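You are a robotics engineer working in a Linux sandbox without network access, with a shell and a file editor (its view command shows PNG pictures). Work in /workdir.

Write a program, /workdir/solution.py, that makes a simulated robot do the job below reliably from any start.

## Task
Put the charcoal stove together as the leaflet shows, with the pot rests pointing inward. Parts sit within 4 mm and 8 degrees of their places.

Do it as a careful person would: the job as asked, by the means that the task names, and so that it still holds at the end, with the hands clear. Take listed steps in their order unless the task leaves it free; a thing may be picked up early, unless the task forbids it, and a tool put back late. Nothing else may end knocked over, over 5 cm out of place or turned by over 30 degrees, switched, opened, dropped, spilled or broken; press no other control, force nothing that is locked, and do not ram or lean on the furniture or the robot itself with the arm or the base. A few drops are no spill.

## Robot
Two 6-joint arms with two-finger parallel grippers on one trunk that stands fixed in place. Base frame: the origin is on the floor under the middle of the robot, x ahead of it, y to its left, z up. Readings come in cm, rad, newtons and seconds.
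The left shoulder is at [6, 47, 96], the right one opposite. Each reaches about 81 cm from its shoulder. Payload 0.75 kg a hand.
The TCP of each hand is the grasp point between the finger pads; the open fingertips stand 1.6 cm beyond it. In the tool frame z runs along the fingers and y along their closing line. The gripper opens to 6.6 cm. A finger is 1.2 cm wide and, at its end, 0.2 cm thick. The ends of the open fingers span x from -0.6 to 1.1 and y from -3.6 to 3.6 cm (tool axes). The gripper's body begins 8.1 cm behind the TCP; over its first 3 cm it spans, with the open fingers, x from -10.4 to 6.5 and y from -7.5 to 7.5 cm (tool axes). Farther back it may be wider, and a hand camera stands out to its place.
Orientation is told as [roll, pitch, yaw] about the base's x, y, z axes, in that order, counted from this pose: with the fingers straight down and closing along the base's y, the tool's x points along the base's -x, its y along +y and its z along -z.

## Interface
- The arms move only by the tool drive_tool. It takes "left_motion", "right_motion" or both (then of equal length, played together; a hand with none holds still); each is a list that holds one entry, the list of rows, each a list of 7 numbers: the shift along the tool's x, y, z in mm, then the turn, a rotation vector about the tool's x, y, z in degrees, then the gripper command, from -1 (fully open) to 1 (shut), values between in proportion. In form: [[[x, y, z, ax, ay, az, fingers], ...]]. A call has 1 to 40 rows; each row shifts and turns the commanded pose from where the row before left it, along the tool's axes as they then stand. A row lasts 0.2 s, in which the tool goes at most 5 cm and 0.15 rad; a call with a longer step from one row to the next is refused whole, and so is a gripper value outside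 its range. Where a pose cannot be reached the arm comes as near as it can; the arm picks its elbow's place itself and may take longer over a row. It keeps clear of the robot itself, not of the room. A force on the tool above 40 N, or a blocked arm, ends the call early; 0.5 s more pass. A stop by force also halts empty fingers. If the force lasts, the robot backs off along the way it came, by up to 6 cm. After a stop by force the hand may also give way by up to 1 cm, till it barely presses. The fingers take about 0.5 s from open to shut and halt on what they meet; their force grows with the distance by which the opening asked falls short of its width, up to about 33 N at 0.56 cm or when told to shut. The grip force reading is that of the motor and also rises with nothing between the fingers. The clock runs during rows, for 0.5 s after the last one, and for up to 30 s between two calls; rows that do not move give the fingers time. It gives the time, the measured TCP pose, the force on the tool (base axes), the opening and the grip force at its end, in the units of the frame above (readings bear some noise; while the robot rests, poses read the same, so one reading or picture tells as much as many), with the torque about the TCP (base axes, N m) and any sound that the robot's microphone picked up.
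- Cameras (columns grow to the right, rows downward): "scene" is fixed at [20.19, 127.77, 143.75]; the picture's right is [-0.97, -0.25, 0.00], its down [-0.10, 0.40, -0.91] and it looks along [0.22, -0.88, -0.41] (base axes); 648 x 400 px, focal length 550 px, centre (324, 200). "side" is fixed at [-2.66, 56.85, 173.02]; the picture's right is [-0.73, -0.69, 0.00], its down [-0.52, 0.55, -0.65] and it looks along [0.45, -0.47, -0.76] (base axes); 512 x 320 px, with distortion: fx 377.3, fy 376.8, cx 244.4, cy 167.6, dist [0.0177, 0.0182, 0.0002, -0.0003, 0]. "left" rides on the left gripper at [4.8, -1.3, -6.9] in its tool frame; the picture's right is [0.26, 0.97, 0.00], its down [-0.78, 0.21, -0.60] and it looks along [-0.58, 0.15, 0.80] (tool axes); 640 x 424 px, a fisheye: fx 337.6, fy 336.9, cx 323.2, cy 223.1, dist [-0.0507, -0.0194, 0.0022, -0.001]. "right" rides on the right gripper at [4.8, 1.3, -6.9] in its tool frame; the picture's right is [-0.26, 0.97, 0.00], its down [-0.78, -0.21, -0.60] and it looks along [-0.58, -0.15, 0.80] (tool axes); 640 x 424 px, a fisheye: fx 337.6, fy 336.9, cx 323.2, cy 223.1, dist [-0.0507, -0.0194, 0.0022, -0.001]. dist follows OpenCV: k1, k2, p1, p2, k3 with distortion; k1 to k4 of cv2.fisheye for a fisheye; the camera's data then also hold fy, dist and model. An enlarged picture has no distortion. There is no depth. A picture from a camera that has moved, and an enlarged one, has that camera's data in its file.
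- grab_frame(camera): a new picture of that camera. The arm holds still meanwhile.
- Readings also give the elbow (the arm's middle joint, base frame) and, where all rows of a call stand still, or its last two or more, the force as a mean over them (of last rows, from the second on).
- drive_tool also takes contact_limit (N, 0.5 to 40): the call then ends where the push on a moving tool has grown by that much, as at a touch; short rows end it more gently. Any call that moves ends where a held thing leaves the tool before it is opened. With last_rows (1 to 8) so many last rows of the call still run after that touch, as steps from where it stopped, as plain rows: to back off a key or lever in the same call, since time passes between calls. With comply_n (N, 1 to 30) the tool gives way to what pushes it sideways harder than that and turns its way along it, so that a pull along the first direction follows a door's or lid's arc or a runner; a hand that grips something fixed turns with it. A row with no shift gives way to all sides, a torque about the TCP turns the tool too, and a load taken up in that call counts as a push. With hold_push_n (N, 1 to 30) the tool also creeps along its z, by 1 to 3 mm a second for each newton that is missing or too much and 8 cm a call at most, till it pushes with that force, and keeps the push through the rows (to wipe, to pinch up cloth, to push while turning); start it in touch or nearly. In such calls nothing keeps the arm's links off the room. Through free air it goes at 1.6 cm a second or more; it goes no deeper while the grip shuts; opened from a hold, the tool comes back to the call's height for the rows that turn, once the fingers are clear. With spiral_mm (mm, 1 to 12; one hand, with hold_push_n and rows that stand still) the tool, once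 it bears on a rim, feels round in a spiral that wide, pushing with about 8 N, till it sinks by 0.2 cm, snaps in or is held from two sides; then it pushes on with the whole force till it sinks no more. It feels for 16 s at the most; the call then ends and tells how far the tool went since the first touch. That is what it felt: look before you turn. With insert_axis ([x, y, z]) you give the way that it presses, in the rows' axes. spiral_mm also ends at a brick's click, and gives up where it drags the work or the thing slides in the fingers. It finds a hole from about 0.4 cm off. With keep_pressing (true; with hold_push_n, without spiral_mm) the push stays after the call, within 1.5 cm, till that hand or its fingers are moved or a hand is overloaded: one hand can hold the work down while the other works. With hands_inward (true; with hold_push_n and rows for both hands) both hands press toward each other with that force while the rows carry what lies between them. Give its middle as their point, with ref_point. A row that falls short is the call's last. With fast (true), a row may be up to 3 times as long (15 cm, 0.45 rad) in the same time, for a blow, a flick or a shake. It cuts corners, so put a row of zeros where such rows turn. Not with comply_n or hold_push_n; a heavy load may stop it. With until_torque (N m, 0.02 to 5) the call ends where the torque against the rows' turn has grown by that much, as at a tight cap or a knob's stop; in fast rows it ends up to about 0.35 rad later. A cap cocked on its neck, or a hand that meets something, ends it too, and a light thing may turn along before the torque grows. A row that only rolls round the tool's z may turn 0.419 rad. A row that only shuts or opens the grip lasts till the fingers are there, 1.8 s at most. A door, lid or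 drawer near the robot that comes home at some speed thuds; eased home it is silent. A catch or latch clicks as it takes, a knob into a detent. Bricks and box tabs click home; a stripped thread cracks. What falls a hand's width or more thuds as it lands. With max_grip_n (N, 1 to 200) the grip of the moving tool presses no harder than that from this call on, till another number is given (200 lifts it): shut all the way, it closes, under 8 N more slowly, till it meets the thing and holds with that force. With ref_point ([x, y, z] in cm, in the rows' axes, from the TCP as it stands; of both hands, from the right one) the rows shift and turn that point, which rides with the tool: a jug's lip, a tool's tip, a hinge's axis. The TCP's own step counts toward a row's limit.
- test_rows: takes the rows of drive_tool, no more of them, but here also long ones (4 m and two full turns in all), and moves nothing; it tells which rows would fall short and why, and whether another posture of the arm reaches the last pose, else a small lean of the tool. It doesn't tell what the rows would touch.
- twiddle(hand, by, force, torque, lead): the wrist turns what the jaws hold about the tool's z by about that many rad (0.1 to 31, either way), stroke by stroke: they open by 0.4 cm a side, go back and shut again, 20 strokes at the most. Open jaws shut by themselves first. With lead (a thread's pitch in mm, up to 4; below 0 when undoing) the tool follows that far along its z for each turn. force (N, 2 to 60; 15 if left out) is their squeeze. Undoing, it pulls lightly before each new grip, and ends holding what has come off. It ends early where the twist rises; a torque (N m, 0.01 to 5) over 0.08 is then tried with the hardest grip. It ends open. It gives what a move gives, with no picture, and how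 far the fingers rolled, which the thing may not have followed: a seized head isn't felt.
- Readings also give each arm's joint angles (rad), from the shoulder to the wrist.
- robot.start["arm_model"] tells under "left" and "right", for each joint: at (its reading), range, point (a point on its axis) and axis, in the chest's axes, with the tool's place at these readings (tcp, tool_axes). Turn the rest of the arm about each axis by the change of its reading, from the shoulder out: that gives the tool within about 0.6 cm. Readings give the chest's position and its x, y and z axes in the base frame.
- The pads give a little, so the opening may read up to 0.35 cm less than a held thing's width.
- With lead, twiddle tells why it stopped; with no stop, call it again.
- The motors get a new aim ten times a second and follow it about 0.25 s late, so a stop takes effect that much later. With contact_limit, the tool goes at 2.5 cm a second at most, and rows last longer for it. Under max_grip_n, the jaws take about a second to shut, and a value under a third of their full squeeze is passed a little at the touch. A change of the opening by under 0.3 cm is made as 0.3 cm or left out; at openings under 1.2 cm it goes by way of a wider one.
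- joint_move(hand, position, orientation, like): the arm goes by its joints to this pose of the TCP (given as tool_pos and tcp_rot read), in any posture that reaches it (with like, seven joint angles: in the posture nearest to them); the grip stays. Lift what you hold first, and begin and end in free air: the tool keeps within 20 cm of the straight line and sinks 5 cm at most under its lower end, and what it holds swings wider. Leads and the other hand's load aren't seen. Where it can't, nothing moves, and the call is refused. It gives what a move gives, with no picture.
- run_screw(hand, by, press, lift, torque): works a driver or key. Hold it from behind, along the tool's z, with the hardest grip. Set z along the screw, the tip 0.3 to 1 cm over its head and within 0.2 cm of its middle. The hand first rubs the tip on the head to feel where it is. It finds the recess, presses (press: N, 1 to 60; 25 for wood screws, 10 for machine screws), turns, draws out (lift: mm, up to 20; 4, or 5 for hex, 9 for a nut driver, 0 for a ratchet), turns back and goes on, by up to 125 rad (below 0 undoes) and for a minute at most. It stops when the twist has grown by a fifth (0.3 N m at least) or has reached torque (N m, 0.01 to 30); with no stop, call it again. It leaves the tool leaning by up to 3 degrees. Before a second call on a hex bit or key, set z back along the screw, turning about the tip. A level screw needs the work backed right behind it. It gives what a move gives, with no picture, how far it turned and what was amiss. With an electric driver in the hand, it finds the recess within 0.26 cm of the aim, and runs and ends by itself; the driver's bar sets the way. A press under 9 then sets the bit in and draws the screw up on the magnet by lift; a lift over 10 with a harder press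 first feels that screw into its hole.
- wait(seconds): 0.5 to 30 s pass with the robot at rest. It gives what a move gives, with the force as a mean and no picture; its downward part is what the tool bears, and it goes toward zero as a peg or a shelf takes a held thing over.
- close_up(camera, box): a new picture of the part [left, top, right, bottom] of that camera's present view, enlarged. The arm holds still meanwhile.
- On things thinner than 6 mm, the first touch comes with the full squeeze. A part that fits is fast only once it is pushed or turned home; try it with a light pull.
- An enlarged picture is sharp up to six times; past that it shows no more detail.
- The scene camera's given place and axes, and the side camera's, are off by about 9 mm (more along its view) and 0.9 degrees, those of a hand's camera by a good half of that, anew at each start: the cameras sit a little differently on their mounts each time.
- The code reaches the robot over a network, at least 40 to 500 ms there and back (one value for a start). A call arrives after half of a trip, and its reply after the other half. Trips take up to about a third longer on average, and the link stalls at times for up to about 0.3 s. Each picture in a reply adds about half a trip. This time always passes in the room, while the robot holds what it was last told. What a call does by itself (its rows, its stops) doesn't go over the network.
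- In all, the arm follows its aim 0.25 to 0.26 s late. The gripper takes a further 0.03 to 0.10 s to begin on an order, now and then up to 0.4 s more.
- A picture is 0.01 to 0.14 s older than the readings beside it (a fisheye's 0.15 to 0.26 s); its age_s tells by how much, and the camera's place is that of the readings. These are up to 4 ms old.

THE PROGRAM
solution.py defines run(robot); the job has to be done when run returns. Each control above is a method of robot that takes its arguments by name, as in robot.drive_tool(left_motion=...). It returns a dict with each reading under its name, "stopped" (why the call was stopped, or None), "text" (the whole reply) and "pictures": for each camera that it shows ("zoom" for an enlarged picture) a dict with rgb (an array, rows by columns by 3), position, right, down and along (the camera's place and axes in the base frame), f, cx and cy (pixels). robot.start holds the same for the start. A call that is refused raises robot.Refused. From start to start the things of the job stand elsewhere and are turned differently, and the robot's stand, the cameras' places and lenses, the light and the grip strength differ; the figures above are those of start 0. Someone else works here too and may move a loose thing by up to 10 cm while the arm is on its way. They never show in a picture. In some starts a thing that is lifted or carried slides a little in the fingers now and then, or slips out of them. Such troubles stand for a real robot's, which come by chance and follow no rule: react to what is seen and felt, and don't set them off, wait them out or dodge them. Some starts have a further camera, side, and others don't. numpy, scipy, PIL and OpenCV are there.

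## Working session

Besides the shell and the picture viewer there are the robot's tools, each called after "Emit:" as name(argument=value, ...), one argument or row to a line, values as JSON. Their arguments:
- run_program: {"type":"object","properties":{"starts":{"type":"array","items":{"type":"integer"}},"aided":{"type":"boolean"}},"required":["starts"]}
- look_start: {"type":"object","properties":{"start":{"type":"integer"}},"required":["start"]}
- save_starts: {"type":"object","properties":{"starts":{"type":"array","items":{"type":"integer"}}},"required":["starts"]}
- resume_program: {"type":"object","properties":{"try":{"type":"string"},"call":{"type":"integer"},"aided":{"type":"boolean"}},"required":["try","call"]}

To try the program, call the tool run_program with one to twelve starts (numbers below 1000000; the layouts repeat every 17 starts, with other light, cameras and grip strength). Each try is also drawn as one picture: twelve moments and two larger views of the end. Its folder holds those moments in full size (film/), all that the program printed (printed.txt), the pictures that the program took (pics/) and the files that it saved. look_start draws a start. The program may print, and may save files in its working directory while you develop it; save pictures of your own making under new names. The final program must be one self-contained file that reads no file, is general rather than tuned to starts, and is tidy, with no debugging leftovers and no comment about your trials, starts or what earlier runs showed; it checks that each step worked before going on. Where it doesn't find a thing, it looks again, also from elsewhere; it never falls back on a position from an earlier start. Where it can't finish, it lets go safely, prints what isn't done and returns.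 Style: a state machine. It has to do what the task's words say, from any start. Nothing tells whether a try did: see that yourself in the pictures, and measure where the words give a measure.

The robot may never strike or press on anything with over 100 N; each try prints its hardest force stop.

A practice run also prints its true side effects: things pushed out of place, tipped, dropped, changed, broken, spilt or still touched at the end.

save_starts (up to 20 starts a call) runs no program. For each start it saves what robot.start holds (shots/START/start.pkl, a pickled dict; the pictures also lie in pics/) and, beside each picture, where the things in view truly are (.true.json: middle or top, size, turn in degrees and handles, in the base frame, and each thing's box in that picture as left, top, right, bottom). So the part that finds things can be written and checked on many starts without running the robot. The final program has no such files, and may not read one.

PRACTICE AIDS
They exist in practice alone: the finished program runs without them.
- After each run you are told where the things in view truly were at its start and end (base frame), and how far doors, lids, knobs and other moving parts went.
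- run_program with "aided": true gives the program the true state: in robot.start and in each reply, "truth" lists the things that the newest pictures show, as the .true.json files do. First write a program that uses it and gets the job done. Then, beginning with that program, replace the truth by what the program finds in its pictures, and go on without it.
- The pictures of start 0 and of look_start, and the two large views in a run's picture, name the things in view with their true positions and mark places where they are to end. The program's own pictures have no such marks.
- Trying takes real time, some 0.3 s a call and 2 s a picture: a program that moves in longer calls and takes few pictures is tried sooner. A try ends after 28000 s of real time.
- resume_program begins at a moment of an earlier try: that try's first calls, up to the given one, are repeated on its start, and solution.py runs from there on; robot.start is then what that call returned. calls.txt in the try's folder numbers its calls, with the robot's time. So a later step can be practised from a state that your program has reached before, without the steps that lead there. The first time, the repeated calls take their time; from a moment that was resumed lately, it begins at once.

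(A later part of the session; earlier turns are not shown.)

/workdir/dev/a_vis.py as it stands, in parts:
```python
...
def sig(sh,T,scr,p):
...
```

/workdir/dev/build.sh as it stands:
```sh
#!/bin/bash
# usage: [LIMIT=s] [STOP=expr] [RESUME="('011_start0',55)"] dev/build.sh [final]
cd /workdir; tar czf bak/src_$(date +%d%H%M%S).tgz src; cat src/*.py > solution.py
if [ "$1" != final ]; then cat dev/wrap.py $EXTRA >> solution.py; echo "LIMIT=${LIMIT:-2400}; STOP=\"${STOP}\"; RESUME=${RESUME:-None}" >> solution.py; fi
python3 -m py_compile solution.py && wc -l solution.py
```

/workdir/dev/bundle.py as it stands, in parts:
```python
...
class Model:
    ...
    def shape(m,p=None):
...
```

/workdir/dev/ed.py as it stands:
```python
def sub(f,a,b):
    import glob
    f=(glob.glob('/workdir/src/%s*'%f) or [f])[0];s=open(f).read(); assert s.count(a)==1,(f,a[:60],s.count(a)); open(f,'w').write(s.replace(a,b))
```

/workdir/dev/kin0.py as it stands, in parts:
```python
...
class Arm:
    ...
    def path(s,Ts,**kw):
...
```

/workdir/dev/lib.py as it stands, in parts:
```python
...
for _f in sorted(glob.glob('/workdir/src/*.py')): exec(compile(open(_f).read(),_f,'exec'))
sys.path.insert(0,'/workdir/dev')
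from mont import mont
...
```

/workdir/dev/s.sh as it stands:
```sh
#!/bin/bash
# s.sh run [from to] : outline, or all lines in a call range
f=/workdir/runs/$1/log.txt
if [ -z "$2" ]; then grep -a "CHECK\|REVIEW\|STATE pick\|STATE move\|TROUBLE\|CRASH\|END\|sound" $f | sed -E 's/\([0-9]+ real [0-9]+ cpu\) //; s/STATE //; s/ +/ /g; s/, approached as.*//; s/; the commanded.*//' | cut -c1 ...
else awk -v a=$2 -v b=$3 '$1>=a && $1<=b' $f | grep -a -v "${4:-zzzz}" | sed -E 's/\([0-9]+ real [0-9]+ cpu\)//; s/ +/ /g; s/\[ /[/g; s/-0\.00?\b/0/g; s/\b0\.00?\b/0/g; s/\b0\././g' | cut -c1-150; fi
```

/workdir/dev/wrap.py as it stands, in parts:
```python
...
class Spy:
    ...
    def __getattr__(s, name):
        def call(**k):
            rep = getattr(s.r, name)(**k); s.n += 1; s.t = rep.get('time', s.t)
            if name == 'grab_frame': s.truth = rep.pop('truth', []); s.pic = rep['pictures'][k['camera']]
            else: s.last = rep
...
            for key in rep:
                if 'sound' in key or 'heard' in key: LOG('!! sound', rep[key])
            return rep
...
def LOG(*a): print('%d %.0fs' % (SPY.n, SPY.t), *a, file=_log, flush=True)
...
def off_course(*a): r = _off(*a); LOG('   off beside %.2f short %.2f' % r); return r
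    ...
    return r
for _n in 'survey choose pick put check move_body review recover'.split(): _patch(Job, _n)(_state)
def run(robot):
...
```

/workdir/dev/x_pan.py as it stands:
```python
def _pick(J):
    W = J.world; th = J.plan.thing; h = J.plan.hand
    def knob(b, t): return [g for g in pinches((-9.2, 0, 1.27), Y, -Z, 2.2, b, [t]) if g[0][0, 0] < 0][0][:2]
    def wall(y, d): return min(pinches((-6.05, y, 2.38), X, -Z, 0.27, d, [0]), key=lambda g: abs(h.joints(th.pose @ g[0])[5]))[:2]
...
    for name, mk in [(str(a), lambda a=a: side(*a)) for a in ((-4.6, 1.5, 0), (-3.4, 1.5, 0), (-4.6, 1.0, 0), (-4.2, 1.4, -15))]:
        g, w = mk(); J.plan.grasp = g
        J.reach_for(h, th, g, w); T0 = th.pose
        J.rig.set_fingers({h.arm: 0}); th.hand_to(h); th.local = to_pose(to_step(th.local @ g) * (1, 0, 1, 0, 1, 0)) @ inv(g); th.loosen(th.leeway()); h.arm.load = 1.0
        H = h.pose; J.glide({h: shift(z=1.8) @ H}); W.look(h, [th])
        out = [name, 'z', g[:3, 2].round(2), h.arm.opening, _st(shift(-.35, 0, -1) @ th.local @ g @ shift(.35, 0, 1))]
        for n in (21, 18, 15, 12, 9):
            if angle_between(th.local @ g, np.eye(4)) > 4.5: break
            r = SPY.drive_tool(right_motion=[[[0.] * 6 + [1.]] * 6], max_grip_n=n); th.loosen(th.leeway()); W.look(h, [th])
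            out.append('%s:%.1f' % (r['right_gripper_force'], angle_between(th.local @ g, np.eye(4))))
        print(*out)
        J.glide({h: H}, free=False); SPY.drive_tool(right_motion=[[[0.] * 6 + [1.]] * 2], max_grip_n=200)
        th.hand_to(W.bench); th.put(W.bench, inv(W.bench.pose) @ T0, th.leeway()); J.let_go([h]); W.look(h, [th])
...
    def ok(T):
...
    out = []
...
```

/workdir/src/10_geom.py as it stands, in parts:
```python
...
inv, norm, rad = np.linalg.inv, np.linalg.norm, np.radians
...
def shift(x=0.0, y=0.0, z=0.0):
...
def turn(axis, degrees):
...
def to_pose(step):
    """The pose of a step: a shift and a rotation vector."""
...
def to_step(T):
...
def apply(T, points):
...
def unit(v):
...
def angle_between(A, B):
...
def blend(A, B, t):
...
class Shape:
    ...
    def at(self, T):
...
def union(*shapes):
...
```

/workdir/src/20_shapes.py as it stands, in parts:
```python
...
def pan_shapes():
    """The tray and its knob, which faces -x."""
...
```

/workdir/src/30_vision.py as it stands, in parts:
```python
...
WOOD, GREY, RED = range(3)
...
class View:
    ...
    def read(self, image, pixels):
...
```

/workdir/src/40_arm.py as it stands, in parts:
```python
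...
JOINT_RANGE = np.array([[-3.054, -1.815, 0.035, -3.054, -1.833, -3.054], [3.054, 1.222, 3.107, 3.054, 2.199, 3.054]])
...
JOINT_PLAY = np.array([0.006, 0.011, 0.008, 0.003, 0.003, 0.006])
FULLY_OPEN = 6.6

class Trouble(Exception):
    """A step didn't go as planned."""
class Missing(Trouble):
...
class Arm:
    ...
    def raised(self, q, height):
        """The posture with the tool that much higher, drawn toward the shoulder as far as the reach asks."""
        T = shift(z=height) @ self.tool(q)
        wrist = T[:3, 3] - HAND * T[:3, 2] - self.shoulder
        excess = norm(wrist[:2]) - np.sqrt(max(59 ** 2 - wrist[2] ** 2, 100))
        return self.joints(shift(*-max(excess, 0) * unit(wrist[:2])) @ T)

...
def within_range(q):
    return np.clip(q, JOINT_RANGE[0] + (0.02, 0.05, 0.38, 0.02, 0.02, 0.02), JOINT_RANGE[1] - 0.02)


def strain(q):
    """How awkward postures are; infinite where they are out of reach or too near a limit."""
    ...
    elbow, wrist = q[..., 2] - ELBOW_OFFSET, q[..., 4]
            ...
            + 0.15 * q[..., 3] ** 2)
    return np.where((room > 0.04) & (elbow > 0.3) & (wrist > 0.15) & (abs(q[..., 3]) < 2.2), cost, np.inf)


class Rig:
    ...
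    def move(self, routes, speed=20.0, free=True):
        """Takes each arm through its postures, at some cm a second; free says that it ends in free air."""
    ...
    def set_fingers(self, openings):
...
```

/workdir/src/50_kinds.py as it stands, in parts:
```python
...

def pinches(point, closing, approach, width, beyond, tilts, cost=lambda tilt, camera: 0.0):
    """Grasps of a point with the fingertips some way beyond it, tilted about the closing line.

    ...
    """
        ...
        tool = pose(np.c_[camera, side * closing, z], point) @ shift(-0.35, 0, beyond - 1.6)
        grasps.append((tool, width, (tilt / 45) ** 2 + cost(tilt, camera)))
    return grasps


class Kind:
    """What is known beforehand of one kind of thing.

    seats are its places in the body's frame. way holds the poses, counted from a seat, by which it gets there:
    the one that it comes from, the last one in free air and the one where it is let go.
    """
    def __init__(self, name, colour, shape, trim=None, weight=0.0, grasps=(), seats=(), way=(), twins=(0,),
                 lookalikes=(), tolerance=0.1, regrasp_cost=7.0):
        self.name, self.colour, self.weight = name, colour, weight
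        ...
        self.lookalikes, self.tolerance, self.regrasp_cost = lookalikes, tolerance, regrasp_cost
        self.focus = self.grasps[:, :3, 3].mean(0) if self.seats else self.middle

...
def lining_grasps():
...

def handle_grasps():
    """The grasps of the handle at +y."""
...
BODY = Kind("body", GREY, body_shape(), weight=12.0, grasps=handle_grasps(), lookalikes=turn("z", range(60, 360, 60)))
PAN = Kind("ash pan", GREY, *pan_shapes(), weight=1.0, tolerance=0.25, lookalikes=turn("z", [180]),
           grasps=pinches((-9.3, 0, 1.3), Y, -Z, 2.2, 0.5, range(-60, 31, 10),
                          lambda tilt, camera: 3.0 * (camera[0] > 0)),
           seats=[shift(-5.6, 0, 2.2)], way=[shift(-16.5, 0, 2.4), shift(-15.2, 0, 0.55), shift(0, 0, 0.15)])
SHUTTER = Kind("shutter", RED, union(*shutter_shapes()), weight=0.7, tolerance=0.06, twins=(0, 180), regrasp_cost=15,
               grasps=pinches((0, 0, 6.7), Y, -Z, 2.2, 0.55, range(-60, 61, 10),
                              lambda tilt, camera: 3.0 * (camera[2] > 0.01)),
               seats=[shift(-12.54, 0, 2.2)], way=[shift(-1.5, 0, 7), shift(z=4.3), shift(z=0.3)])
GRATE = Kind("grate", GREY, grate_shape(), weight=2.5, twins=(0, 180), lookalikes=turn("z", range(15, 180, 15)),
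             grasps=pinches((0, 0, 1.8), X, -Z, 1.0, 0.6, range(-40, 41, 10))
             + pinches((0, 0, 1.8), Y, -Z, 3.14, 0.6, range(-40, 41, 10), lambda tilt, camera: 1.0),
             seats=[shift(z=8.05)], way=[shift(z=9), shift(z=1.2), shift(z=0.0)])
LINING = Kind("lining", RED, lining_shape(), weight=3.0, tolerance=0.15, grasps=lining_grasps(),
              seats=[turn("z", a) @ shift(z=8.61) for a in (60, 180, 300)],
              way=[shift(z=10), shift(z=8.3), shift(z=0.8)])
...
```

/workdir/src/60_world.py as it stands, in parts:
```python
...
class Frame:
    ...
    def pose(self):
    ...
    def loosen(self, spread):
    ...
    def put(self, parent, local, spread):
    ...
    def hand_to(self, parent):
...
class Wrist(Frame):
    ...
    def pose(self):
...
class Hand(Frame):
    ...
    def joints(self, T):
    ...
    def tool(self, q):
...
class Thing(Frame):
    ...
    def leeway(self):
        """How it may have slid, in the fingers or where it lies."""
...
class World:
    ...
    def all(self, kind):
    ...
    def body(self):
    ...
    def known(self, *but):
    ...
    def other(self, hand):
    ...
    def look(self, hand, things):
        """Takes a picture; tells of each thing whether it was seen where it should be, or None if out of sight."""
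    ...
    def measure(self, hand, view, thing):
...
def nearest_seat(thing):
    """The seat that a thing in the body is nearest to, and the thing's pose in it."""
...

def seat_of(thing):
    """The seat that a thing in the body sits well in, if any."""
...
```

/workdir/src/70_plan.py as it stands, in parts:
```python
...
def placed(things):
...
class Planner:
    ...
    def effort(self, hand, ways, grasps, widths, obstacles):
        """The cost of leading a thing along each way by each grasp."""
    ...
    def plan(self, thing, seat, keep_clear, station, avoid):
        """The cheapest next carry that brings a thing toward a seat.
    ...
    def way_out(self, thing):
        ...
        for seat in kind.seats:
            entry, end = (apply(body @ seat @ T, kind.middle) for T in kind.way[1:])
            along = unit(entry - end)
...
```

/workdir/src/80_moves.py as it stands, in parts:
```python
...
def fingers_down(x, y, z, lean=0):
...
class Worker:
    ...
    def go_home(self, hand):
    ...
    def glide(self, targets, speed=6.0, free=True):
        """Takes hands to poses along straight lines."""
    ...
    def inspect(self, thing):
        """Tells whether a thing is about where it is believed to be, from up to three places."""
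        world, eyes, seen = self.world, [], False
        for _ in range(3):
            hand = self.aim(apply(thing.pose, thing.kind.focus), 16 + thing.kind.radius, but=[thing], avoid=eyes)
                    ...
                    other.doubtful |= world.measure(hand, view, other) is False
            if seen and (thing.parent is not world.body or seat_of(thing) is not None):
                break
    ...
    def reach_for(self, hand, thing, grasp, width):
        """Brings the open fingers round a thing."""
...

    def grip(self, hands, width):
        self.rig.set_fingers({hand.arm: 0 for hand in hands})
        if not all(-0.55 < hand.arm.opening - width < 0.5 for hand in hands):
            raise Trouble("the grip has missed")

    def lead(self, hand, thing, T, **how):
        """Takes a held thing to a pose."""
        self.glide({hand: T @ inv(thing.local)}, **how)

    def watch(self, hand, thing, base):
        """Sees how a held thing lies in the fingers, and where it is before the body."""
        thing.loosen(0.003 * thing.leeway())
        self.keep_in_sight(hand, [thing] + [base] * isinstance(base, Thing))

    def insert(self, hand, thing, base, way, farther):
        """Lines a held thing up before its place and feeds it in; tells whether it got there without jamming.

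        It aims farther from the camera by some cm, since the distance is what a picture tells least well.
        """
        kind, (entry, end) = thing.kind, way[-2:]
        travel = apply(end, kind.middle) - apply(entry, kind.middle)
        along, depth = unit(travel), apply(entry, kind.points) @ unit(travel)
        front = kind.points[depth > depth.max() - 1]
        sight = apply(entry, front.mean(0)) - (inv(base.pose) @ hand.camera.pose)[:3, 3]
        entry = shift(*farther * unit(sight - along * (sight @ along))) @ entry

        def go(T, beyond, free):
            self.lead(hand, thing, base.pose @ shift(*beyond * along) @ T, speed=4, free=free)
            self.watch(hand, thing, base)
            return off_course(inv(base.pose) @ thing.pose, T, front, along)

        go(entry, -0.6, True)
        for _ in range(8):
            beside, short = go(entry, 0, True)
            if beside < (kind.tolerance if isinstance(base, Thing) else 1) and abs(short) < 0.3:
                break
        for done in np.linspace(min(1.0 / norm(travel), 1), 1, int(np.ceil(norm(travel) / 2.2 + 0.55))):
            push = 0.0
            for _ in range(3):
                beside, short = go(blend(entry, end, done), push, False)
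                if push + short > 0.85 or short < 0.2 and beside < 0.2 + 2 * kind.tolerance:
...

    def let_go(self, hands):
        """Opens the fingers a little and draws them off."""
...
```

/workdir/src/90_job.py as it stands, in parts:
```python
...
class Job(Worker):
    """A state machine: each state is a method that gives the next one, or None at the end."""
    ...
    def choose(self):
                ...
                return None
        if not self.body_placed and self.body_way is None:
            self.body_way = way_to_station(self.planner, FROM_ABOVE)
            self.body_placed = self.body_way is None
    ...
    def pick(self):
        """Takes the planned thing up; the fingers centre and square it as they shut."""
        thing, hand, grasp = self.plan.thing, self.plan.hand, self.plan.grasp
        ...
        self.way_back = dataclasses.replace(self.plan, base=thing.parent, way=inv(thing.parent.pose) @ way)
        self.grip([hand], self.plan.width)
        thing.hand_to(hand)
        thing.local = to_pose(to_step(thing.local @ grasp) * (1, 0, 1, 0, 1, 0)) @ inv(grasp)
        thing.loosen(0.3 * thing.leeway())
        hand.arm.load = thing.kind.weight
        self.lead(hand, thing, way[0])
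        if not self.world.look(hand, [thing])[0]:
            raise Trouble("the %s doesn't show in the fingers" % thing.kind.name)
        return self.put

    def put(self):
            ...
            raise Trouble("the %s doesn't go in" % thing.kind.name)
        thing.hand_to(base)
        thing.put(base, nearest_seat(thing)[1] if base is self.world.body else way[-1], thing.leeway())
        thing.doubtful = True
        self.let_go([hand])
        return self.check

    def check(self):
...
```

Emit:
resume_program(
  try="019_start3",
  call=79,
)

```text
start 3: the program ran to its end; ended at 588 s after 285 calls; force stops 0; side effects: none; picture: runs/020_start3/film.png
truly, at the start (base frame, cm): ash pan middle [38.6, -24.8, 75.2], turned -88.0 degrees; air shutter middle [37.0, -40.0, 78.9], turned -90.0 degrees; cast grate middle [31.4, 0.7, 75.2], turned -154.0 degrees; clay lining middle [61.6, 21.3, 77.8], turned -65.0 degrees; clay lining middle [46.4, 32.2, 77.8], turned -176.0 degrees; clay lining middle [32.3, 27.2, 77.8], turned -33.0 degrees; pot rest middle [53.4, -29.0, 78.5], turned 0.0 degrees; pot rest middle [53.4, -35.0, 78.5], turned 0.0 degrees; pot rest middle [53.4, -41.0, 78.5], turned 0.0 degrees; stove body middle [53.5, -5.0, 81.3], turned -90.0 degrees
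truly, at the end (base frame, cm): ash pan middle [39.7, -25.2, 75.2], turned -84.0 degrees; air shutter middle [37.0, -40.0, 78.9], turned -90.0 degrees; cast grate middle [47.3, -52.8, 75.2], turned -75.0 degrees; clay lining middle [61.6, 21.3, 77.8], turned -65.0 degrees; clay lining middle [46.4, 32.2, 77.8], turned -176.0 degrees; clay lining middle [32.3, 27.2, 77.8], turned -33.0 degrees; pot rest middle [53.4, -29.0, 78.5], turned 0.0 degrees; pot rest middle [53.4, -35.0, 78.5], turned 0.0 degrees; pot rest middle [53.4, -41.0, 78.5], turned 0.0 degrees
knob .9 t10 z [ 0.17  0.   -0.98] 2.11 [0.06 -0.05 -0.02|-0.3 6.7 0.0]
knob .5 t10 z [ 0.17  0.   -0.98] 2.13 [-0.07 -0.06 -0.02|-2.2 5.2 -0.0]
Trouble: right hand out of reach, approached as far as the arm can
knob .9 t10 z [ 0.17  0.   -0.98] 2.11 [-0.02 -0.05 -0.00|-0.8 6.2 0.1]
knob .5 t10 z [ 0.17  0.   -0.98] 2.13 [-0.02 -0.05 -0.05|1.0 6.0 -0.1]
Trouble: right hand out of reach, approached as far as the arm can
knob .9 t10 z [ 0.17  0.   -0.98] 2.07 [-0.06 -0.06 -0.18|-0.8 5.8 -0.2]
knob .5 t10 z [ 0.17  0.   -0.98] 2.13 [-0.02 -0.05 -0.01|0.6 6.2 -0.2]
Trouble: right hand out of reach, approached as far as the arm can
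knob .9 t10 z [ 0.17  0.   -0.98] 2.11 [-0.01 -0.05 0.07|0.1 6.9 -0.1]
knob .5 t10 z [ 0.17  0.   -0.98] 2.13 [0.11 -0.05 0.01|0.5 6.0 -0.1]
Trouble: right hand out of reach, approached as far as the arm can
knob .9 t10 z [ 0.17  0.   -0.98] 2.11 [0.04 -0.06 0.02|0.1 6.9 -0.1]
knob .5 t10 z [ 0.17  0.   -0.98] 2.13 [0.15 -0.05 -0.13|-0.7 6.3 -0.1]
Trouble: right hand out of reach, approached as far as the arm can
knob .9 t10 z [ 0.17  0.   -0.98] 2.11 [-0.05 -0.05 -0.02|-0.8 6.3 0.1]
knob .5 t10 z [ 0.17  0.   -0.98] 2.13 [0.01 -0.06 -0.10|-0.6 5.9 -0.1]
knob .9 t35 z [ 0.57  0.   -0.82] 2.13 [-0.00 -0.05 -0.05|-0.7 6.3 -0.2]
wall 2 1.4 z [ 0.  0. -1.] 0.25 [0.07 -0.07 -0.03|-0.9 -0.3 -0.2] 23.9:1.2 24.4:1.2 14.9:1.2 12.1:1.3 9.5:1.3
wall 1.5 0.9 z [ 0.  0. -1.] 0.25 [-0.02 -0.06 -0.07|-0.9 -0.2 -0.3] 23.8:1.1 24.4:1.1 15.1:1.2 11.6:1.2 10.0:1.3
Not fitted: ash pan, shutter, grate, lining, lining, lining, pot rest, pot rest, pot rest
```

```bash
cd /workdir; grep -a "!! drive" runs/019_start1/log.txt | sed 's/.*left_joint/J/' | cut -c1-90; python3 - <<'EOF'
import sys; sys.path.insert(0,'/workdir/dev')
from ed import sub
sub('dev/wrap.py',"""            if rep['stopped'] or name == 'joint_move' or 'as far as' in rep['text']: LOG('!!', name, rep['text'][:300].replace('\\n', ' | '))
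""","""            if rep['stopped'] or 'as far as' in rep['text']:
                a = k.get('hand') or ('left' if 'left_motion' in k else 'right')
                LOG('!!', name, a, rep.get(a + '_tool_pos'), rep.get(a + '_joint angles'), rep['stopped'], [v for key, v in rep.items() if 'as far' in key])
""")
sub('dev/x_pan.py',"(('knob .9 t10', lambda: knob(.9, -10)), ('knob .5 t10', lambda: knob(.5, -10)), ('knob .9 t35', lambda: knob(.9, -35)), ('wall 2 1.4', lambda: wall(2, 1.4)), ('wall 1.5 0.9', lambda: wall(1.5, .9)))","[(str(a), lambda a=a: side(*a)) for a in ((-4.6, 1.5, 0), (-3.4, 1.5, 0), (-4.6, 1.0, 0), (-4.2, 1.4, -15))]")
sub('dev/x_pan.py',"    for name, mk","    def side(x, d, t): return [g for g in pinches((x, 3.72, 2.38), Y, -Z, .27, d, [t]) if g[0][0, 0] < 0][0][:2]\n    for name, mk")
sub('dev/x_pan.py',"Job.pick = _pick","""    J.go_home(h); arm = h.arm
    def ok(T):
        s = to_step(inv(arm.command) @ T); return SPY.r.test_rows(right_motion=[[[*(10 * s[:3]).tolist(), *np.degrees(s[3:]).tolist(), -1.]]])['text']
    J.rig.move({arm: np.array([0.3, -0.2, 1.6, 0, 1.5, 0])})
    out = []
    for q5 in np.linspace(-3, 3, 9):
        for q4 in (1.7, 1.85, 2.0, 2.15): out.append((('w', q4, q5), ok(arm.tool(np.array([0.3, -0.2, 1.6, 0, q4, q5])))))
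    J.rig.move({arm: arm.joints(fingers_down(30, -10, 95) @ turn('z', 0))})
    for y in (-30, -5):
        for roll in (0, 90, 180):
            for x, t in ((24, 0), (22, 0), (20, 0), (24, 10), (22, 10), (26, 20), (24, 20), (22, 20), (30, 35), (28, 35), (26, 35)):
                out.append((('d', x, y, t, roll), ok(fingers_down(x, y, 78, t) @ turn('z', roll))))
    pickle.dump(out, open('tests.pkl', 'wb'))
Job.pick = _pick; Job.MOST_TROUBLES = 1""")
EOF
RESUME="('019_start3',79)" EXTRA=dev/x_pan.py LIMIT=900 dev/build.sh
```

```text
J angles: [-0.414, 0.552, 0.0, 1.3, 0.628, 2.18, -2.061] | left_elbow: [25.0, 55.4, 118.
J angles: [-0.415, 0.506, 0.0, 1.225, 0.649, 2.182, -1.944] | left_elbow: [24.1, 54.98, 11
J angles: [-0.26, 0.513, 0.0, 1.105, 0.728, 2.178, -1.784] | left_elbow: [25.29, 52.11, 1
2022 solution.py
```

Emit:
resume_program(
  try="019_start3",
  call=79,
)

```text
start 3: the program ran to its end; ended at 379 s after 206 calls; force stops 0; side effects: none; picture: runs/021_start3/film.png
truly, at the start (base frame, cm): ash pan middle [38.6, -24.8, 75.2], turned -88.0 degrees; air shutter middle [37.0, -40.0, 78.9], turned -90.0 degrees; cast grate middle [31.4, 0.7, 75.2], turned -154.0 degrees; clay lining middle [61.6, 21.3, 77.8], turned -65.0 degrees; clay lining middle [46.4, 32.2, 77.8], turned -176.0 degrees; clay lining middle [32.3, 27.2, 77.8], turned -33.0 degrees; pot rest middle [53.4, -29.0, 78.5], turned 0.0 degrees; pot rest middle [53.4, -35.0, 78.5], turned 0.0 degrees; pot rest middle [53.4, -41.0, 78.5], turned 0.0 degrees; stove body middle [53.5, -5.0, 81.3], turned -90.0 degrees
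truly, at the end (base frame, cm): ash pan middle [38.8, -25.1, 75.2], turned -88.0 degrees; air shutter middle [37.0, -40.0, 78.9], turned -90.0 degrees; cast grate middle [47.3, -52.8, 75.2], turned -75.0 degrees; clay lining middle [61.6, 21.3, 77.8], turned -65.0 degrees; clay lining middle [46.4, 32.2, 77.8], turned -176.0 degrees; clay lining middle [32.3, 27.2, 77.8], turned -33.0 degrees; pot rest middle [53.4, -29.0, 78.5], turned 0.0 degrees; pot rest middle [53.4, -35.0, 78.5], turned 0.0 degrees; pot rest middle [53.4, -41.0, 78.5], turned 0.0 degrees
(-4.6, 1.5, 0) z [ 0.  0. -1.] 0.25 [0.09 -0.05 -0.05|-0.7 0.4 -0.3] 24.0:0.8 24.5:0.8 14.7:0.9 11.9:0.9 10.0:0.9
(-3.4, 1.5, 0) z [ 0.  0. -1.] 0.25 [-0.07 -0.06 -0.03|-0.6 0.2 -0.2] 24.0:0.7 24.0:0.8 14.6:0.9 11.9:0.8 9.4:0.9
(-4.6, 1.0, 0) z [ 0.  0. -1.] 0.25 [-0.05 -0.05 -0.01|-0.5 0.4 -0.2] 24.1:0.8 23.8:1.0 14.9:1.0 12.1:1.1 9.7:1.1
(-4.2, 1.4, -15) z [ 0.26  0.   -0.97] 0.25 [0.25 -0.06 -0.02|-0.9 0.4 -0.2] 23.8:1.0 24.6:1.0 14.7:1.1 12.2:1.2 9.3:1.1
Not fitted: ash pan, shutter, grate, lining, lining, lining, pot rest, pot rest, pot rest
```

```bash
cd /workdir; python3 -c "
import pickle,re,collections
o=pickle.load(open('runs/021_start3/tests.pkl','rb'));d=collections.defaultdict(list)
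for k,t in o: d[re.sub(r'[-0-9.]+','#',t)[:150]].append(tuple(round(float(x),1) if not isinstance(x,(str,int)) else x for x in k))
for t,k in d.items(): print(repr(t),len(k),str(k).replace(' ','').replace(chr(39),'')[:900])
"; grep -a -B2 "!! drive" runs/020_start3/log.txt | grep -a "move\|drive" | head -4 | cut -c1-130; grep -a "move" runs/020_start3/log.txt | sed -n '8,20p' | cut -c1-60
```

```text
'every row is in reach' 60 [(w,1.7,-3.0),(w,1.9,-3.0),(w,2.0,-3.0),(w,2.1,-3.0),(w,1.7,-2.2),(w,1.9,-2.2),(w,2.0,-2.2),(w,2.1,-2.2),(w,1.7,-1.5),(w,1.9,-1.5),(w,2.0,-1.5),(w,2.1,-1.5),(w,1.7,-0.8),(w,1.9,-0.8),(w,2.0,-0.8),(w,2.1,-0.8),(w,1.7,0.0),(w,1.9,0.0),(w,2.0,0.0),(w,2.1,0.0),(w,1.7,0.8),(w,1.9,0.8),(w,2.0,0.8),(w,2.1,0.8),(w,1.7,1.5),(w,1.9,1.5),(w,2.0,1.5),(w,2.1,1.5),(w,1.7,2.2),(w,1.9,2.2),(w,2.0,2.2),(w,2.1,2.2),(w,1.7,3.0),(w,1.9,3.0),(w,2.0,3.0),(w,2.1,3.0),(d,24,-30,0,0),(d,22,-30,0,0),(d,20,-30,0,0),(d,24,-30,10,0),(d,22,-30,10,0),(d,26,-30,20,0),(d,30,-30,35,0),(d,28,-30,35,0),(d,24,-30,0,90),(d,22,-30,0,90),(d,24,-30,10,90),(d,22,-30,10,90),(d,24,-5,0,0),(d,22,-5,0,0),(d,20,-5,0,0),(d,24,-5,10,0),(d,22,-5,10,0),(d,26,-5,20,0),(d,30,-5,35,0),(d,28,-5,35,0),(d,24,-5,0,90),(d,22,-5,0,90),(d,24,-5,10,90),(d,22,-5,10,90)]
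"right hand would fall short: row # (row #: the arm would meet the robot's body; short by # cm and # rad; no clear posture reaches the last pose from h" 8 [(d,24,-30,20,0),(d,22,-30,20,0),(d,26,-30,35,0),(d,20,-30,0,90),(d,24,-5,20,0),(d,22,-5,20,0),(d,26,-5,35,0),(d,20,-5,0,90)]
'right hand would fall short: row # (row #: joint # at its end (# is at the shoulder); short by # cm and # rad; no clear posture reaches the last pose ' 20 [(d,26,-30,20,90),(d,24,-30,20,90),(d,22,-30,20,90),(d,28,-30,35,90),(d,26,-30,35,90),(d,26,-30,20,180),(d,24,-30,20,180),(d,22,-30,20,180),(d,30,-30,35,180),(d,28,-30,35,180),(d,26,-30,35,180),(d,26,-5,20,90),(d,24,-5,20,90),(d,22,-5,20,90),(d,28,-5,35,90),(d,26,-5,35,90),(d,20,-5,0,180),(d,30,-5,35,180),(d,28,-5,35,180),(d,26,-5,35,180)]
'right hand would fall short: row # (row #: joint # at its end (# is at the shoulder); short by # cm and # rad; another posture of the arm reaches the ' 14 [(d,30,-30,35,90),(d,24,-30,0,180),(d,22,-30,0,180),(d,20,-30,0,180),(d,24,-30,10,180),(d,22,-30,10,180),(d,30,-5,35,90),(d,24,-5,0,180),(d,22,-5,0,180),(d,24,-5,10,180),(d,22,-5,10,180),(d,26,-5,20,180),(d,24,-5,20,180),(d,22,-5,20,180)]
119 237s !! drive_tool time: 237.2 | left_tool_pos: [20.65, 46.21, 108.79] | left_tcp_rot: [-0.011, -0.018, 0.0] | left_ft_force: 
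153 286s !! drive_tool time: 286.0 | left_tool_pos: [20.65, 46.21, 108.79] | left_tcp_rot: [-0.011, -0.018, 0.0] | left_ft_force: 
188 335s !! drive_tool time: 335.4 | left_tool_pos: [20.65, 46.21, 108.79] | left_tcp_rot: [-0.011, -0.018, 0.0] | left_ft_force: 
227 389s !! drive_tool time: 389.4 | left_tool_pos: [20.65, 46.21, 108.79] | left_tcp_rot: [-0.011, -0.018, -0.002] | left_ft_forc
96 204s   move r [ 31.4 -24.2  76.1] err [0.16 0.1  0.18] F 
99 209s   move r [ 30.3 -24.5  81.7] err [ 0.01 -0.13  0.09]
102 213s   move r [ 30.2 -24.6  81.6] err [-0.2  -0.15 -0.18
104 216s   move r [ 30.8 -24.4  78.6] err [-0.07  0.   -0.03
106 218s   move r [ 31.5 -24.2  76.4] err [0.17 0.17 0.12] F
108 220s   move r [ 31.3 -24.4  76.3] err [-0.02 -0.02 -0.04
111 224s   move r [ 31.2 -24.6  78. ] err [-0.1  -0.14 -0.14
113 226s   move r [ 31.2 -24.5  76.3] err [-0.03 -0.01  0.  
116 232s   move r [ 30.3 -24.4  81.9] err [0.02 0.07 0.08] F
121 242s   move r [ 30.  -25.1  80.8] err [-0.43 -0.43 -0.61
123 244s   move r [ 30.9 -24.4  78.3] err [-0.01  0.17 -0.01
125 247s   move r [ 31.3 -24.6  75.9] err [-0.05 -0.03  0.01
128 251s   move r [ 31.4 -24.6  77.7] err [ 0.    0.01 -0.03
```

```bash
cd /workdir/dev; cat > a_vis2.py <<'EOF'
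exec(open('a_vis.py').read().split('for side')[0])
for side in (0,1):
  for off in (-40,-25,0,25,40):
    out=[]
    for tilt in range(-60,61,15):
        wall=turn("z",off)@shift(9.42,0,7.58)@turn("y",20.6)
        g=pinches(apply(wall,-.9*Z),wall[:3,0],-wall[:3,2],1.62,.6,[tilt])[side][0];E=LINING.seats[0]@LINING.way[1];Tr=inv(g@cam);Tb=Tr@inv(E)
        o=union(*[LINING.shape.at(T) for T in LINING.seats[1:]]);gr=GRATE.shape.at(GRATE.seats[0]);me=apply(Tr,LINING.shape.triangles)
        b=sig(BODY.shape,Tb,np.r_[apply(Tb,o.triangles),me],(3,5,14.7));c=sig(union(o,gr),Tb,np.r_[apply(Tb,BODY.shape.triangles),me],(3,5,14.7))
        out.append('%4d+%4d'%(b[0],c[0]))
    print(side,'%3d'%off,'|'.join(out))
EOF
timeout 200 python3 a_vis2.py
```

```text
0 -40    0+ 130| 467+ 216| 792+ 626|1280+1215|1893+1723|1694+1831|1096+1178| 557+ 731| 276+1015
0 -25  227+  45| 541+  73| 823+ 477|1324+ 946|1589+1717|1743+1895|1177+ 985| 545+ 580| 306+ 470
0   0    0+   0| 106+   0| 252+ 357| 615+1008|1370+1788|2099+2020|2144+1193|1435+ 492| 619+ 532
0  25    0+ 230|  83+ 253| 416+ 729| 876+1227|1579+1764|2222+2315|2133+1642|1448+ 773| 745+ 621
0  40  185+ 313| 402+ 420| 817+1020|1202+2379|1920+3107|2276+2828|1998+1977|1289+1056| 670+ 709
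1 -40  388+ 708| 995+1309|1303+2605|1492+2988|1635+2929|1368+1697| 791+ 509| 254+ 147|  89+   0
1 -25  505+ 628| 992+1146|1274+2158|1617+2583|1434+2178| 851+ 901| 345+ 283| 215+ 165| 127+   0
1   0  276+ 446| 645+ 940|1017+1964|1299+2463|1343+2131|1018+1052| 466+ 304| 403+   0| 347+   0
1  25  339+ 480| 669+ 820|1036+1891|1502+2435|1652+2121|1584+1355|1049+ 435| 764+   0| 610+   0
1  40  307+ 929| 795+ 943|1047+1785|1463+2419|2049+2233|2016+1428|1271+ 591| 850+ 102| 607+ 101
```

```bash
cd /workdir; cat > /tmp/e.py <<'EOF'
import sys; sys.path.insert(0,'dev')
from ed import sub
s=open('src/50_kinds.py').read()
a=s.index('PAN = Kind(');b=s.index('SHUTTER = Kind(')
s=s[:a]+'''PAN = Kind("ash pan", GREY, *pan_shapes(), weight=1.5, tolerance=0.2, lookalikes=turn("z", [180]), grasps=pan_grasps(),
           seats=[shift(-5.6, 0, 2.2)], way=[shift(-16.5, 0, 2.4), shift(-15.2, 0, 0.55), shift(-4.9, 0, 0.2)])
KNOB = Kind("ash pan's knob", WOOD, pan_shapes()[1],
            grasps=pinches((-9.3, 0, 1.27), Y, -Z, 2.2, 0.5, range(-60, 1, 10), lambda camera: 5.0 * (camera[0] > 0)))
'''+s[b:]
s=s.replace('lambda tilt, camera','lambda camera').replace('cost(tilt, camera)','cost(camera)')
s=s.replace('lambda camera: (offset / 20) ** 2)','lambda camera: (offset / 20) ** 2 + 60 * max(camera[2] - 0.4, 0) ** 2)')
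s=s.replace('''def handle_grasps():''','''def pan_grasps():
    """The pan is carried by a side wall, since it swings down in a pinch of its round knob."""
    return [grasp for x, y in itertools.product((-4.4, 1), (-3.72, 3.72))
            for grasp in pinches((x, y, 1.6), Y, -Z, 0.27, 0.55, range(-40, 31, 10),
                                 lambda camera: 3.0 * (camera[0] > 0))]


def rest_grasps():
    """The camera sees the socket only from outside the peg."""
    return [grasp for x in (-0.7, -2.4)
            for grasp in pinches((x, 0, 5.85), Y, -Z, 1.2, 0.5, range(-40, 51, 10),
                                 lambda camera: 6.0 * (camera[0] < 0) + 100 * max(camera[2] - 0.3, 0) ** 2 - x / 2)]


def handle_grasps():''')
s=s.replace('''regrasp_cost=15,
            grasps=pinches((-0.6, 0, 5.85), Y, -Z, 1.2, 0.5, range(-50, 51, 10),
                           lambda camera: 3.0 * (camera[0] < 0)),''','regrasp_cost=15, grasps=rest_grasps(),')
s=s.replace('self.focus = self.grasps[:, :3, 3].mean(0) if self.seats else self.middle','self.focus = self.middle if focus is None else np.array(focus)')
s=s.replace('regrasp_cost=7.0):','regrasp_cost=7.0, focus=None):')
s=s.replace('''grasps=pan_grasps(),
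           seats=[shift(-5.6, 0, 2.2)], way''','''grasps=pan_grasps(),
           focus=(-8, 0, 2), seats=[shift(-5.6, 0, 2.2)],
           way''')
s=s.replace('seats=[shift(-12.54, 0, 2.2)], way','focus=(0, 0, 5), seats=[shift(-12.54, 0, 2.2)], way')
s=s.replace('grasps=lining_grasps(),','grasps=lining_grasps(), focus=(7, 0, 7),')
s=s.replace('grasps=rest_grasps(),','grasps=rest_grasps(), focus=(-1, 0, 5.5),')
s=s.replace('the one that it comes from, the last one in free air and the one where it is let go.','the one that it comes from, the last one in free air and the one where it is let go. focus is where to look at it.')
open('src/50_kinds.py','w').write(s)
sub('40','return self.joints(shift(*-max(excess, 0) * unit(wrist[:2])) @ T)','return within_range(self.joints(shift(*-max(excess, 0) * unit(wrist[:2])) @ T))')
sub('40','JOINT_RANGE[0] + (0.02, 0.05, 0.38, 0.02, 0.02, 0.02), JOINT_RANGE[1] - 0.02)','JOINT_RANGE[0] + (0.05, 0.07, 0.38, 0.05, 0.05, 0.05), JOINT_RANGE[1] - 0.05)')
sub('40','(room > 0.04)','(room > 0.08)')
sub('70','''            entry, end = (apply(body @ seat @ T, kind.middle) for T in kind.way[1:])''','''            entry, end = (apply(body @ T, kind.middle) for T in (seat @ kind.way[1], seat))''')

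s=open('src/80_moves.py').read()
a=s.index('    def grip(self');b=s.index('    def let_go(self')
s=s[:a]+'''    def grip(self, hands, width):
        self.rig.set_fingers({hand.arm: 0 for hand in hands})
        if not all(max(width - 0.55, EMPTY) < hand.arm.opening < width + 0.5 for hand in hands):
            raise Trouble("the grip has missed")

    def take(self, hand, thing, grasp, width):
        """Shuts the fingers on a thing, which centres and squares it between them."""
        self.grip([hand], width)
        thing.hand_to(hand)
        thing.local = to_pose(to_step(thing.local @ grasp) * (1, 0, 1, 0, 1, 0)) @ inv(grasp)
        thing.loosen(0.3 * thing.leeway())

    def lead(self, hand, thing, T, **how):
        """Takes a held thing to a pose."""
        self.glide({hand: T @ inv(thing.local)}, **how)

    def watch(self, hand, thing, base):
        """Sees how a held thing lies in the fingers, and where it is before the body or the parts in that."""
        world, view = self.world, self.world.view(hand)
        thing.loosen(0.003 * thing.leeway())
        if not world.measure(hand, view, thing):
            thing.loosen(3 * thing.leeway())
            if not world.measure(hand, view, thing):
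                raise Trouble("the %s doesn't show in the fingers" % thing.kind.name)
        seen = world.measure(hand, view, base) if isinstance(base, Thing) else True
        if seen is False:
            raise Missing(base)
        for part in world.known():
            if seen is None and part.parent is base:
                world.measure(hand, view, part)

    def steer(self, hand, thing, base, T, along, beyond=0.0, free=True):
        """Takes a held thing to a pose in the frame base, or some cm beyond; tells how far off its front end is."""
        self.lead(hand, thing, base.pose @ shift(*beyond * along) @ T, speed=4, free=free)
        self.watch(hand, thing, base)
        depth = apply(T, thing.kind.points) @ along
        return off_course(inv(base.pose) @ thing.pose, T, thing.kind.points[depth > depth.max() - 1], along)

    def insert(self, hand, thing, base, way, farther):
        """Lines a held thing up before its place and feeds it in; tells whether it got there.

        It aims farther from the camera by some cm, since the distance is what a picture tells least well.
        """
        entry, end = way[-2:]
        along = unit((end - entry)[:3, 3])
        sight = apply(entry, thing.kind.middle) - (inv(base.pose) @ hand.camera.pose)[:3, 3]
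        entry = shift(*farther * unit(sight - along * (sight @ along))) @ entry
        self.steer(hand, thing, base, entry, along, -0.6)
        for _ in range(8 if isinstance(base, Thing) else 0):
            beside, short = self.steer(hand, thing, base, entry, along)
            if beside < thing.kind.tolerance and abs(short) < 0.3:
                break
        return self.feed(hand, thing, base, entry, end)

    def feed(self, hand, thing, base, entry, end):
        """Leads a held thing on step by step with little force; tells whether it got there without jamming."""
        travel = (end - entry)[:3, 3]
        for done in np.linspace(min(1.0 / norm(travel), 1), 1, int(np.ceil(norm(travel) / 2.2 + 0.55))):
            push = 0.0
            for _ in range(3):
                beside, short = self.steer(hand, thing, base, blend(entry, end, done), unit(travel), push, False)
                if push + short > 0.85 or short < 0.2 and beside < 0.2 + 2 * thing.kind.tolerance:
                    break
                push = np.clip(push + short, 0, 1 - short)
            if short > 0.4:
                return False
        return True

'''+s[b:]
s=s.replace('''        world, eyes, seen = self.world, [], False
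        for _ in range(3):''','''        world, eyes, seen, expected = self.world, [], False, thing.local
        for _ in range(3):''').replace('or seat_of(thing) is not None):','or sits_at(thing, expected)):')
open('src/80_moves.py','w').write(s)
sub('40','FULLY_OPEN = 6.6','FULLY_OPEN, EMPTY = 6.6, 0.12  # openings of the fingers')
s=open('src/60_world.py').read()
s=s[:s.index('def seat_of')]+'''def sits_at(thing, T):
    return norm(apply(T - thing.local, thing.kind.middle)) < 0.33 and angle_between(T, thing.local) < 6


def seat_of(thing):
    """The seat that a thing in the body sits well in, if any."""
    seat, T = nearest_seat(thing)
    return seat if sits_at(thing, T) else None


def in_mouth(pan):
    """Whether the pan, given in the body's frame, lies far enough in the mouth to be slid on."""
    return (abs((pan.local - PAN.seats[0])[:3, 3]) < (7, 1, 1)).all() and angle_between(pan.local, PAN.seats[0]) < 12
'''
open('src/60_world.py','w').write(s)
sub('90','''        self.grip([hand], self.plan.width)
        thing.hand_to(hand)
        thing.local = to_pose(to_step(thing.local @ grasp) * (1, 0, 1, 0, 1, 0)) @ inv(grasp)
        thing.loosen(0.3 * thing.leeway())
''','''        self.take(hand, thing, grasp, self.plan.width)
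''')
sub('90','''        if not self.world.look(hand, [thing])[0]:
            raise Trouble("the %s doesn't show in the fingers" % thing.kind.name)
''','''        self.watch(hand, thing, self.world.bench)
''')
sub('90','"""Takes the planned thing up; the fingers centre and square it as they shut."""','"""Takes the planned thing up."""')
sub('90','''        thing.hand_to(base)
        thing.put(base, nearest_seat(thing)[1] if base is self.world.body else way[-1], thing.leeway())
        thing.doubtful = True
        self.let_go([hand])
        return self.check
''','''        fall = thing.kind.way[-1][2, 3] if base is self.world.body and self.plan is not self.way_back else 0
        thing.hand_to(base)
        thing.put(base, shift(z=-fall) @ way[-1], thing.leeway())
        thing.doubtful = True
        self.let_go([hand])
        return self.check

    def slide_pan(self):
        """Slides the pan, which lies in the mouth, to its stop by the knob."""
        world, seat = self.world, shift(z=0.15) @ PAN.seats[0]
        pan, = world.all(PAN)
        ways = np.array([[pan.pose, world.body.pose @ seat]])
        costs = KNOB.grasp_costs + [self.planner.effort(hand, ways, KNOB.grasps, KNOB.widths,
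                                                        placed(world.known(pan)))[0] for hand in world.hands]
        if np.isinf(costs.min()):
            return None
        hand, grasp = (some[k] for some, k in zip((world.hands, KNOB.grasps), divmod(costs.argmin(), costs.shape[1])))
        self.go_home(world.other(hand))
        self.reach_for(hand, pan, grasp, KNOB.widths[0])
        entry = shift(min((pan.local - seat)[0, 3], -1.6)) @ seat
        self.take(hand, pan, grasp, KNOB.widths[0])
        try:
            self.feed(hand, pan, world.body, entry, seat)
        finally:
            pan.hand_to(world.body)
            pan.loosen(pan.leeway())
            pan.doubtful = True
        self.let_go([hand])
        return self.check
''')
sub('90','''        if not self.body_placed and self.body_way is None:
''','''        if kind is PAN and any(pan.parent is world.body and in_mouth(pan) for pan in world.all(PAN)):
            return self.slide_pan
        if not self.body_placed and self.body_way is None:
''')
sub('dev/wrap.py','pick put check','pick put slide_pan check')
sub('dev/s.sh','STATE move','STATE move\\|STATE slide')
EOF
python3 /tmp/e.py; dev/build.sh; cd dev; (timeout 560 python3 p_plan.py $(seq 0 2 16) > /tmp/p1 2>&1 & timeout 560 python3 p_plan.py $(seq 1 2 16) > /tmp/p2 2>&1; wait; sort -n /tmp/p1 /tmp/p2 | cut -c1-200)
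```

```text
2055 solution.py
0 pR0 sR1 B(42,-6,45)5 gL1 lL3 lL7 lL9 rR0 rR1 rR7 4s
1 pR0 sR1 B(36,-6,36)1 gL0 lL3 lL5 lL9 rR0 rR0 rR2 4s
2 pR2 sR1 B(42,-8,-45)4 gL3 lL3 lL7 lL7 rR0 rR1 rR4 3s
3 gR8*(48,-54) pR1 sR1 B(36,-6,-36)1 gR0 lL3 lL5 lL7 rR0 rR1 rR2 4s
4 pR0 sR1 B(36,-4,36)1 gL0 lL3 lL6 lL8 rR0 rR0 rR3 4s
5 gL7*(48,54) pR0 sR1 B(36,-4,45)3 gL0 lL3 lL5 lL7 rR0 rR1 rR4 3s
6 gR7*(46,-52) pR2 sR1 B(36,-6,36)1 gR0 lL3 lL5 lL9 rR0 rR0 rR2 5s
7 gR7*(46,-52) pR2 sR1 B(36,-4,-36)1 gR0 lL3 lL5 lL14*(38,52) lL7 rR0 rR1 rR3 6s
8 gR7*(55,-54) pR14*(34,-14) pR0 sR1 B(36,-6,36)1 gR0 lL3 lL5 lL16*(36,46) lL8 rR0 rR0 rR2 6s
9 pR0 sR1 B(36,-4,45)3 gL0 lL3 lL6 lL7 rR0 rR0 rR4 4s
10 gR7*(52,-51) pR1 sR1 B(36,-6,-36)1 gR0 lL3 lL5 lL7 rR0 rR0 rR2 4s
11 pR1 sR3 B(42,-8,-45)11 gL2 lL3 lL7 lL8 rR1 rR4 rR8 3s
12 pR1 sR1 B(36,-6,-45)1 gL1 lL3 lL6 lL9 rR0 rR0 rR2 4s
13 pR1 sR1 B(36,-6,-36)1 gL2 lL3 lL6 lL7 rR0 rR0 rR2 4s
14 gR7*(50,-54) pR5 sR1 B(36,-6,-36)1 gR0 lL3 lL5 lL14*(38,52) lL7 rR0 rR0 rR2 5s
15 gR8*(58,-54) pR0 sR1 B(46,-8,54)8 gR1 lL3 lL8 lL17*(55,52) lL10 rR1 rR3 rR8 5s
16 gR9*(49,-52) pR1 sR3 B(42,-8,-45)11 gR0 lL3 lL7 lL15*(46,30) lL7 rR1 rR4 rR8 6s
```

```bash
cd /workdir; echo 'Job.MOST_TROUBLES = 8' > dev/x_few.py; EXTRA=dev/x_few.py LIMIT=3500 dev/build.sh
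```

```text
2056 solution.py
```

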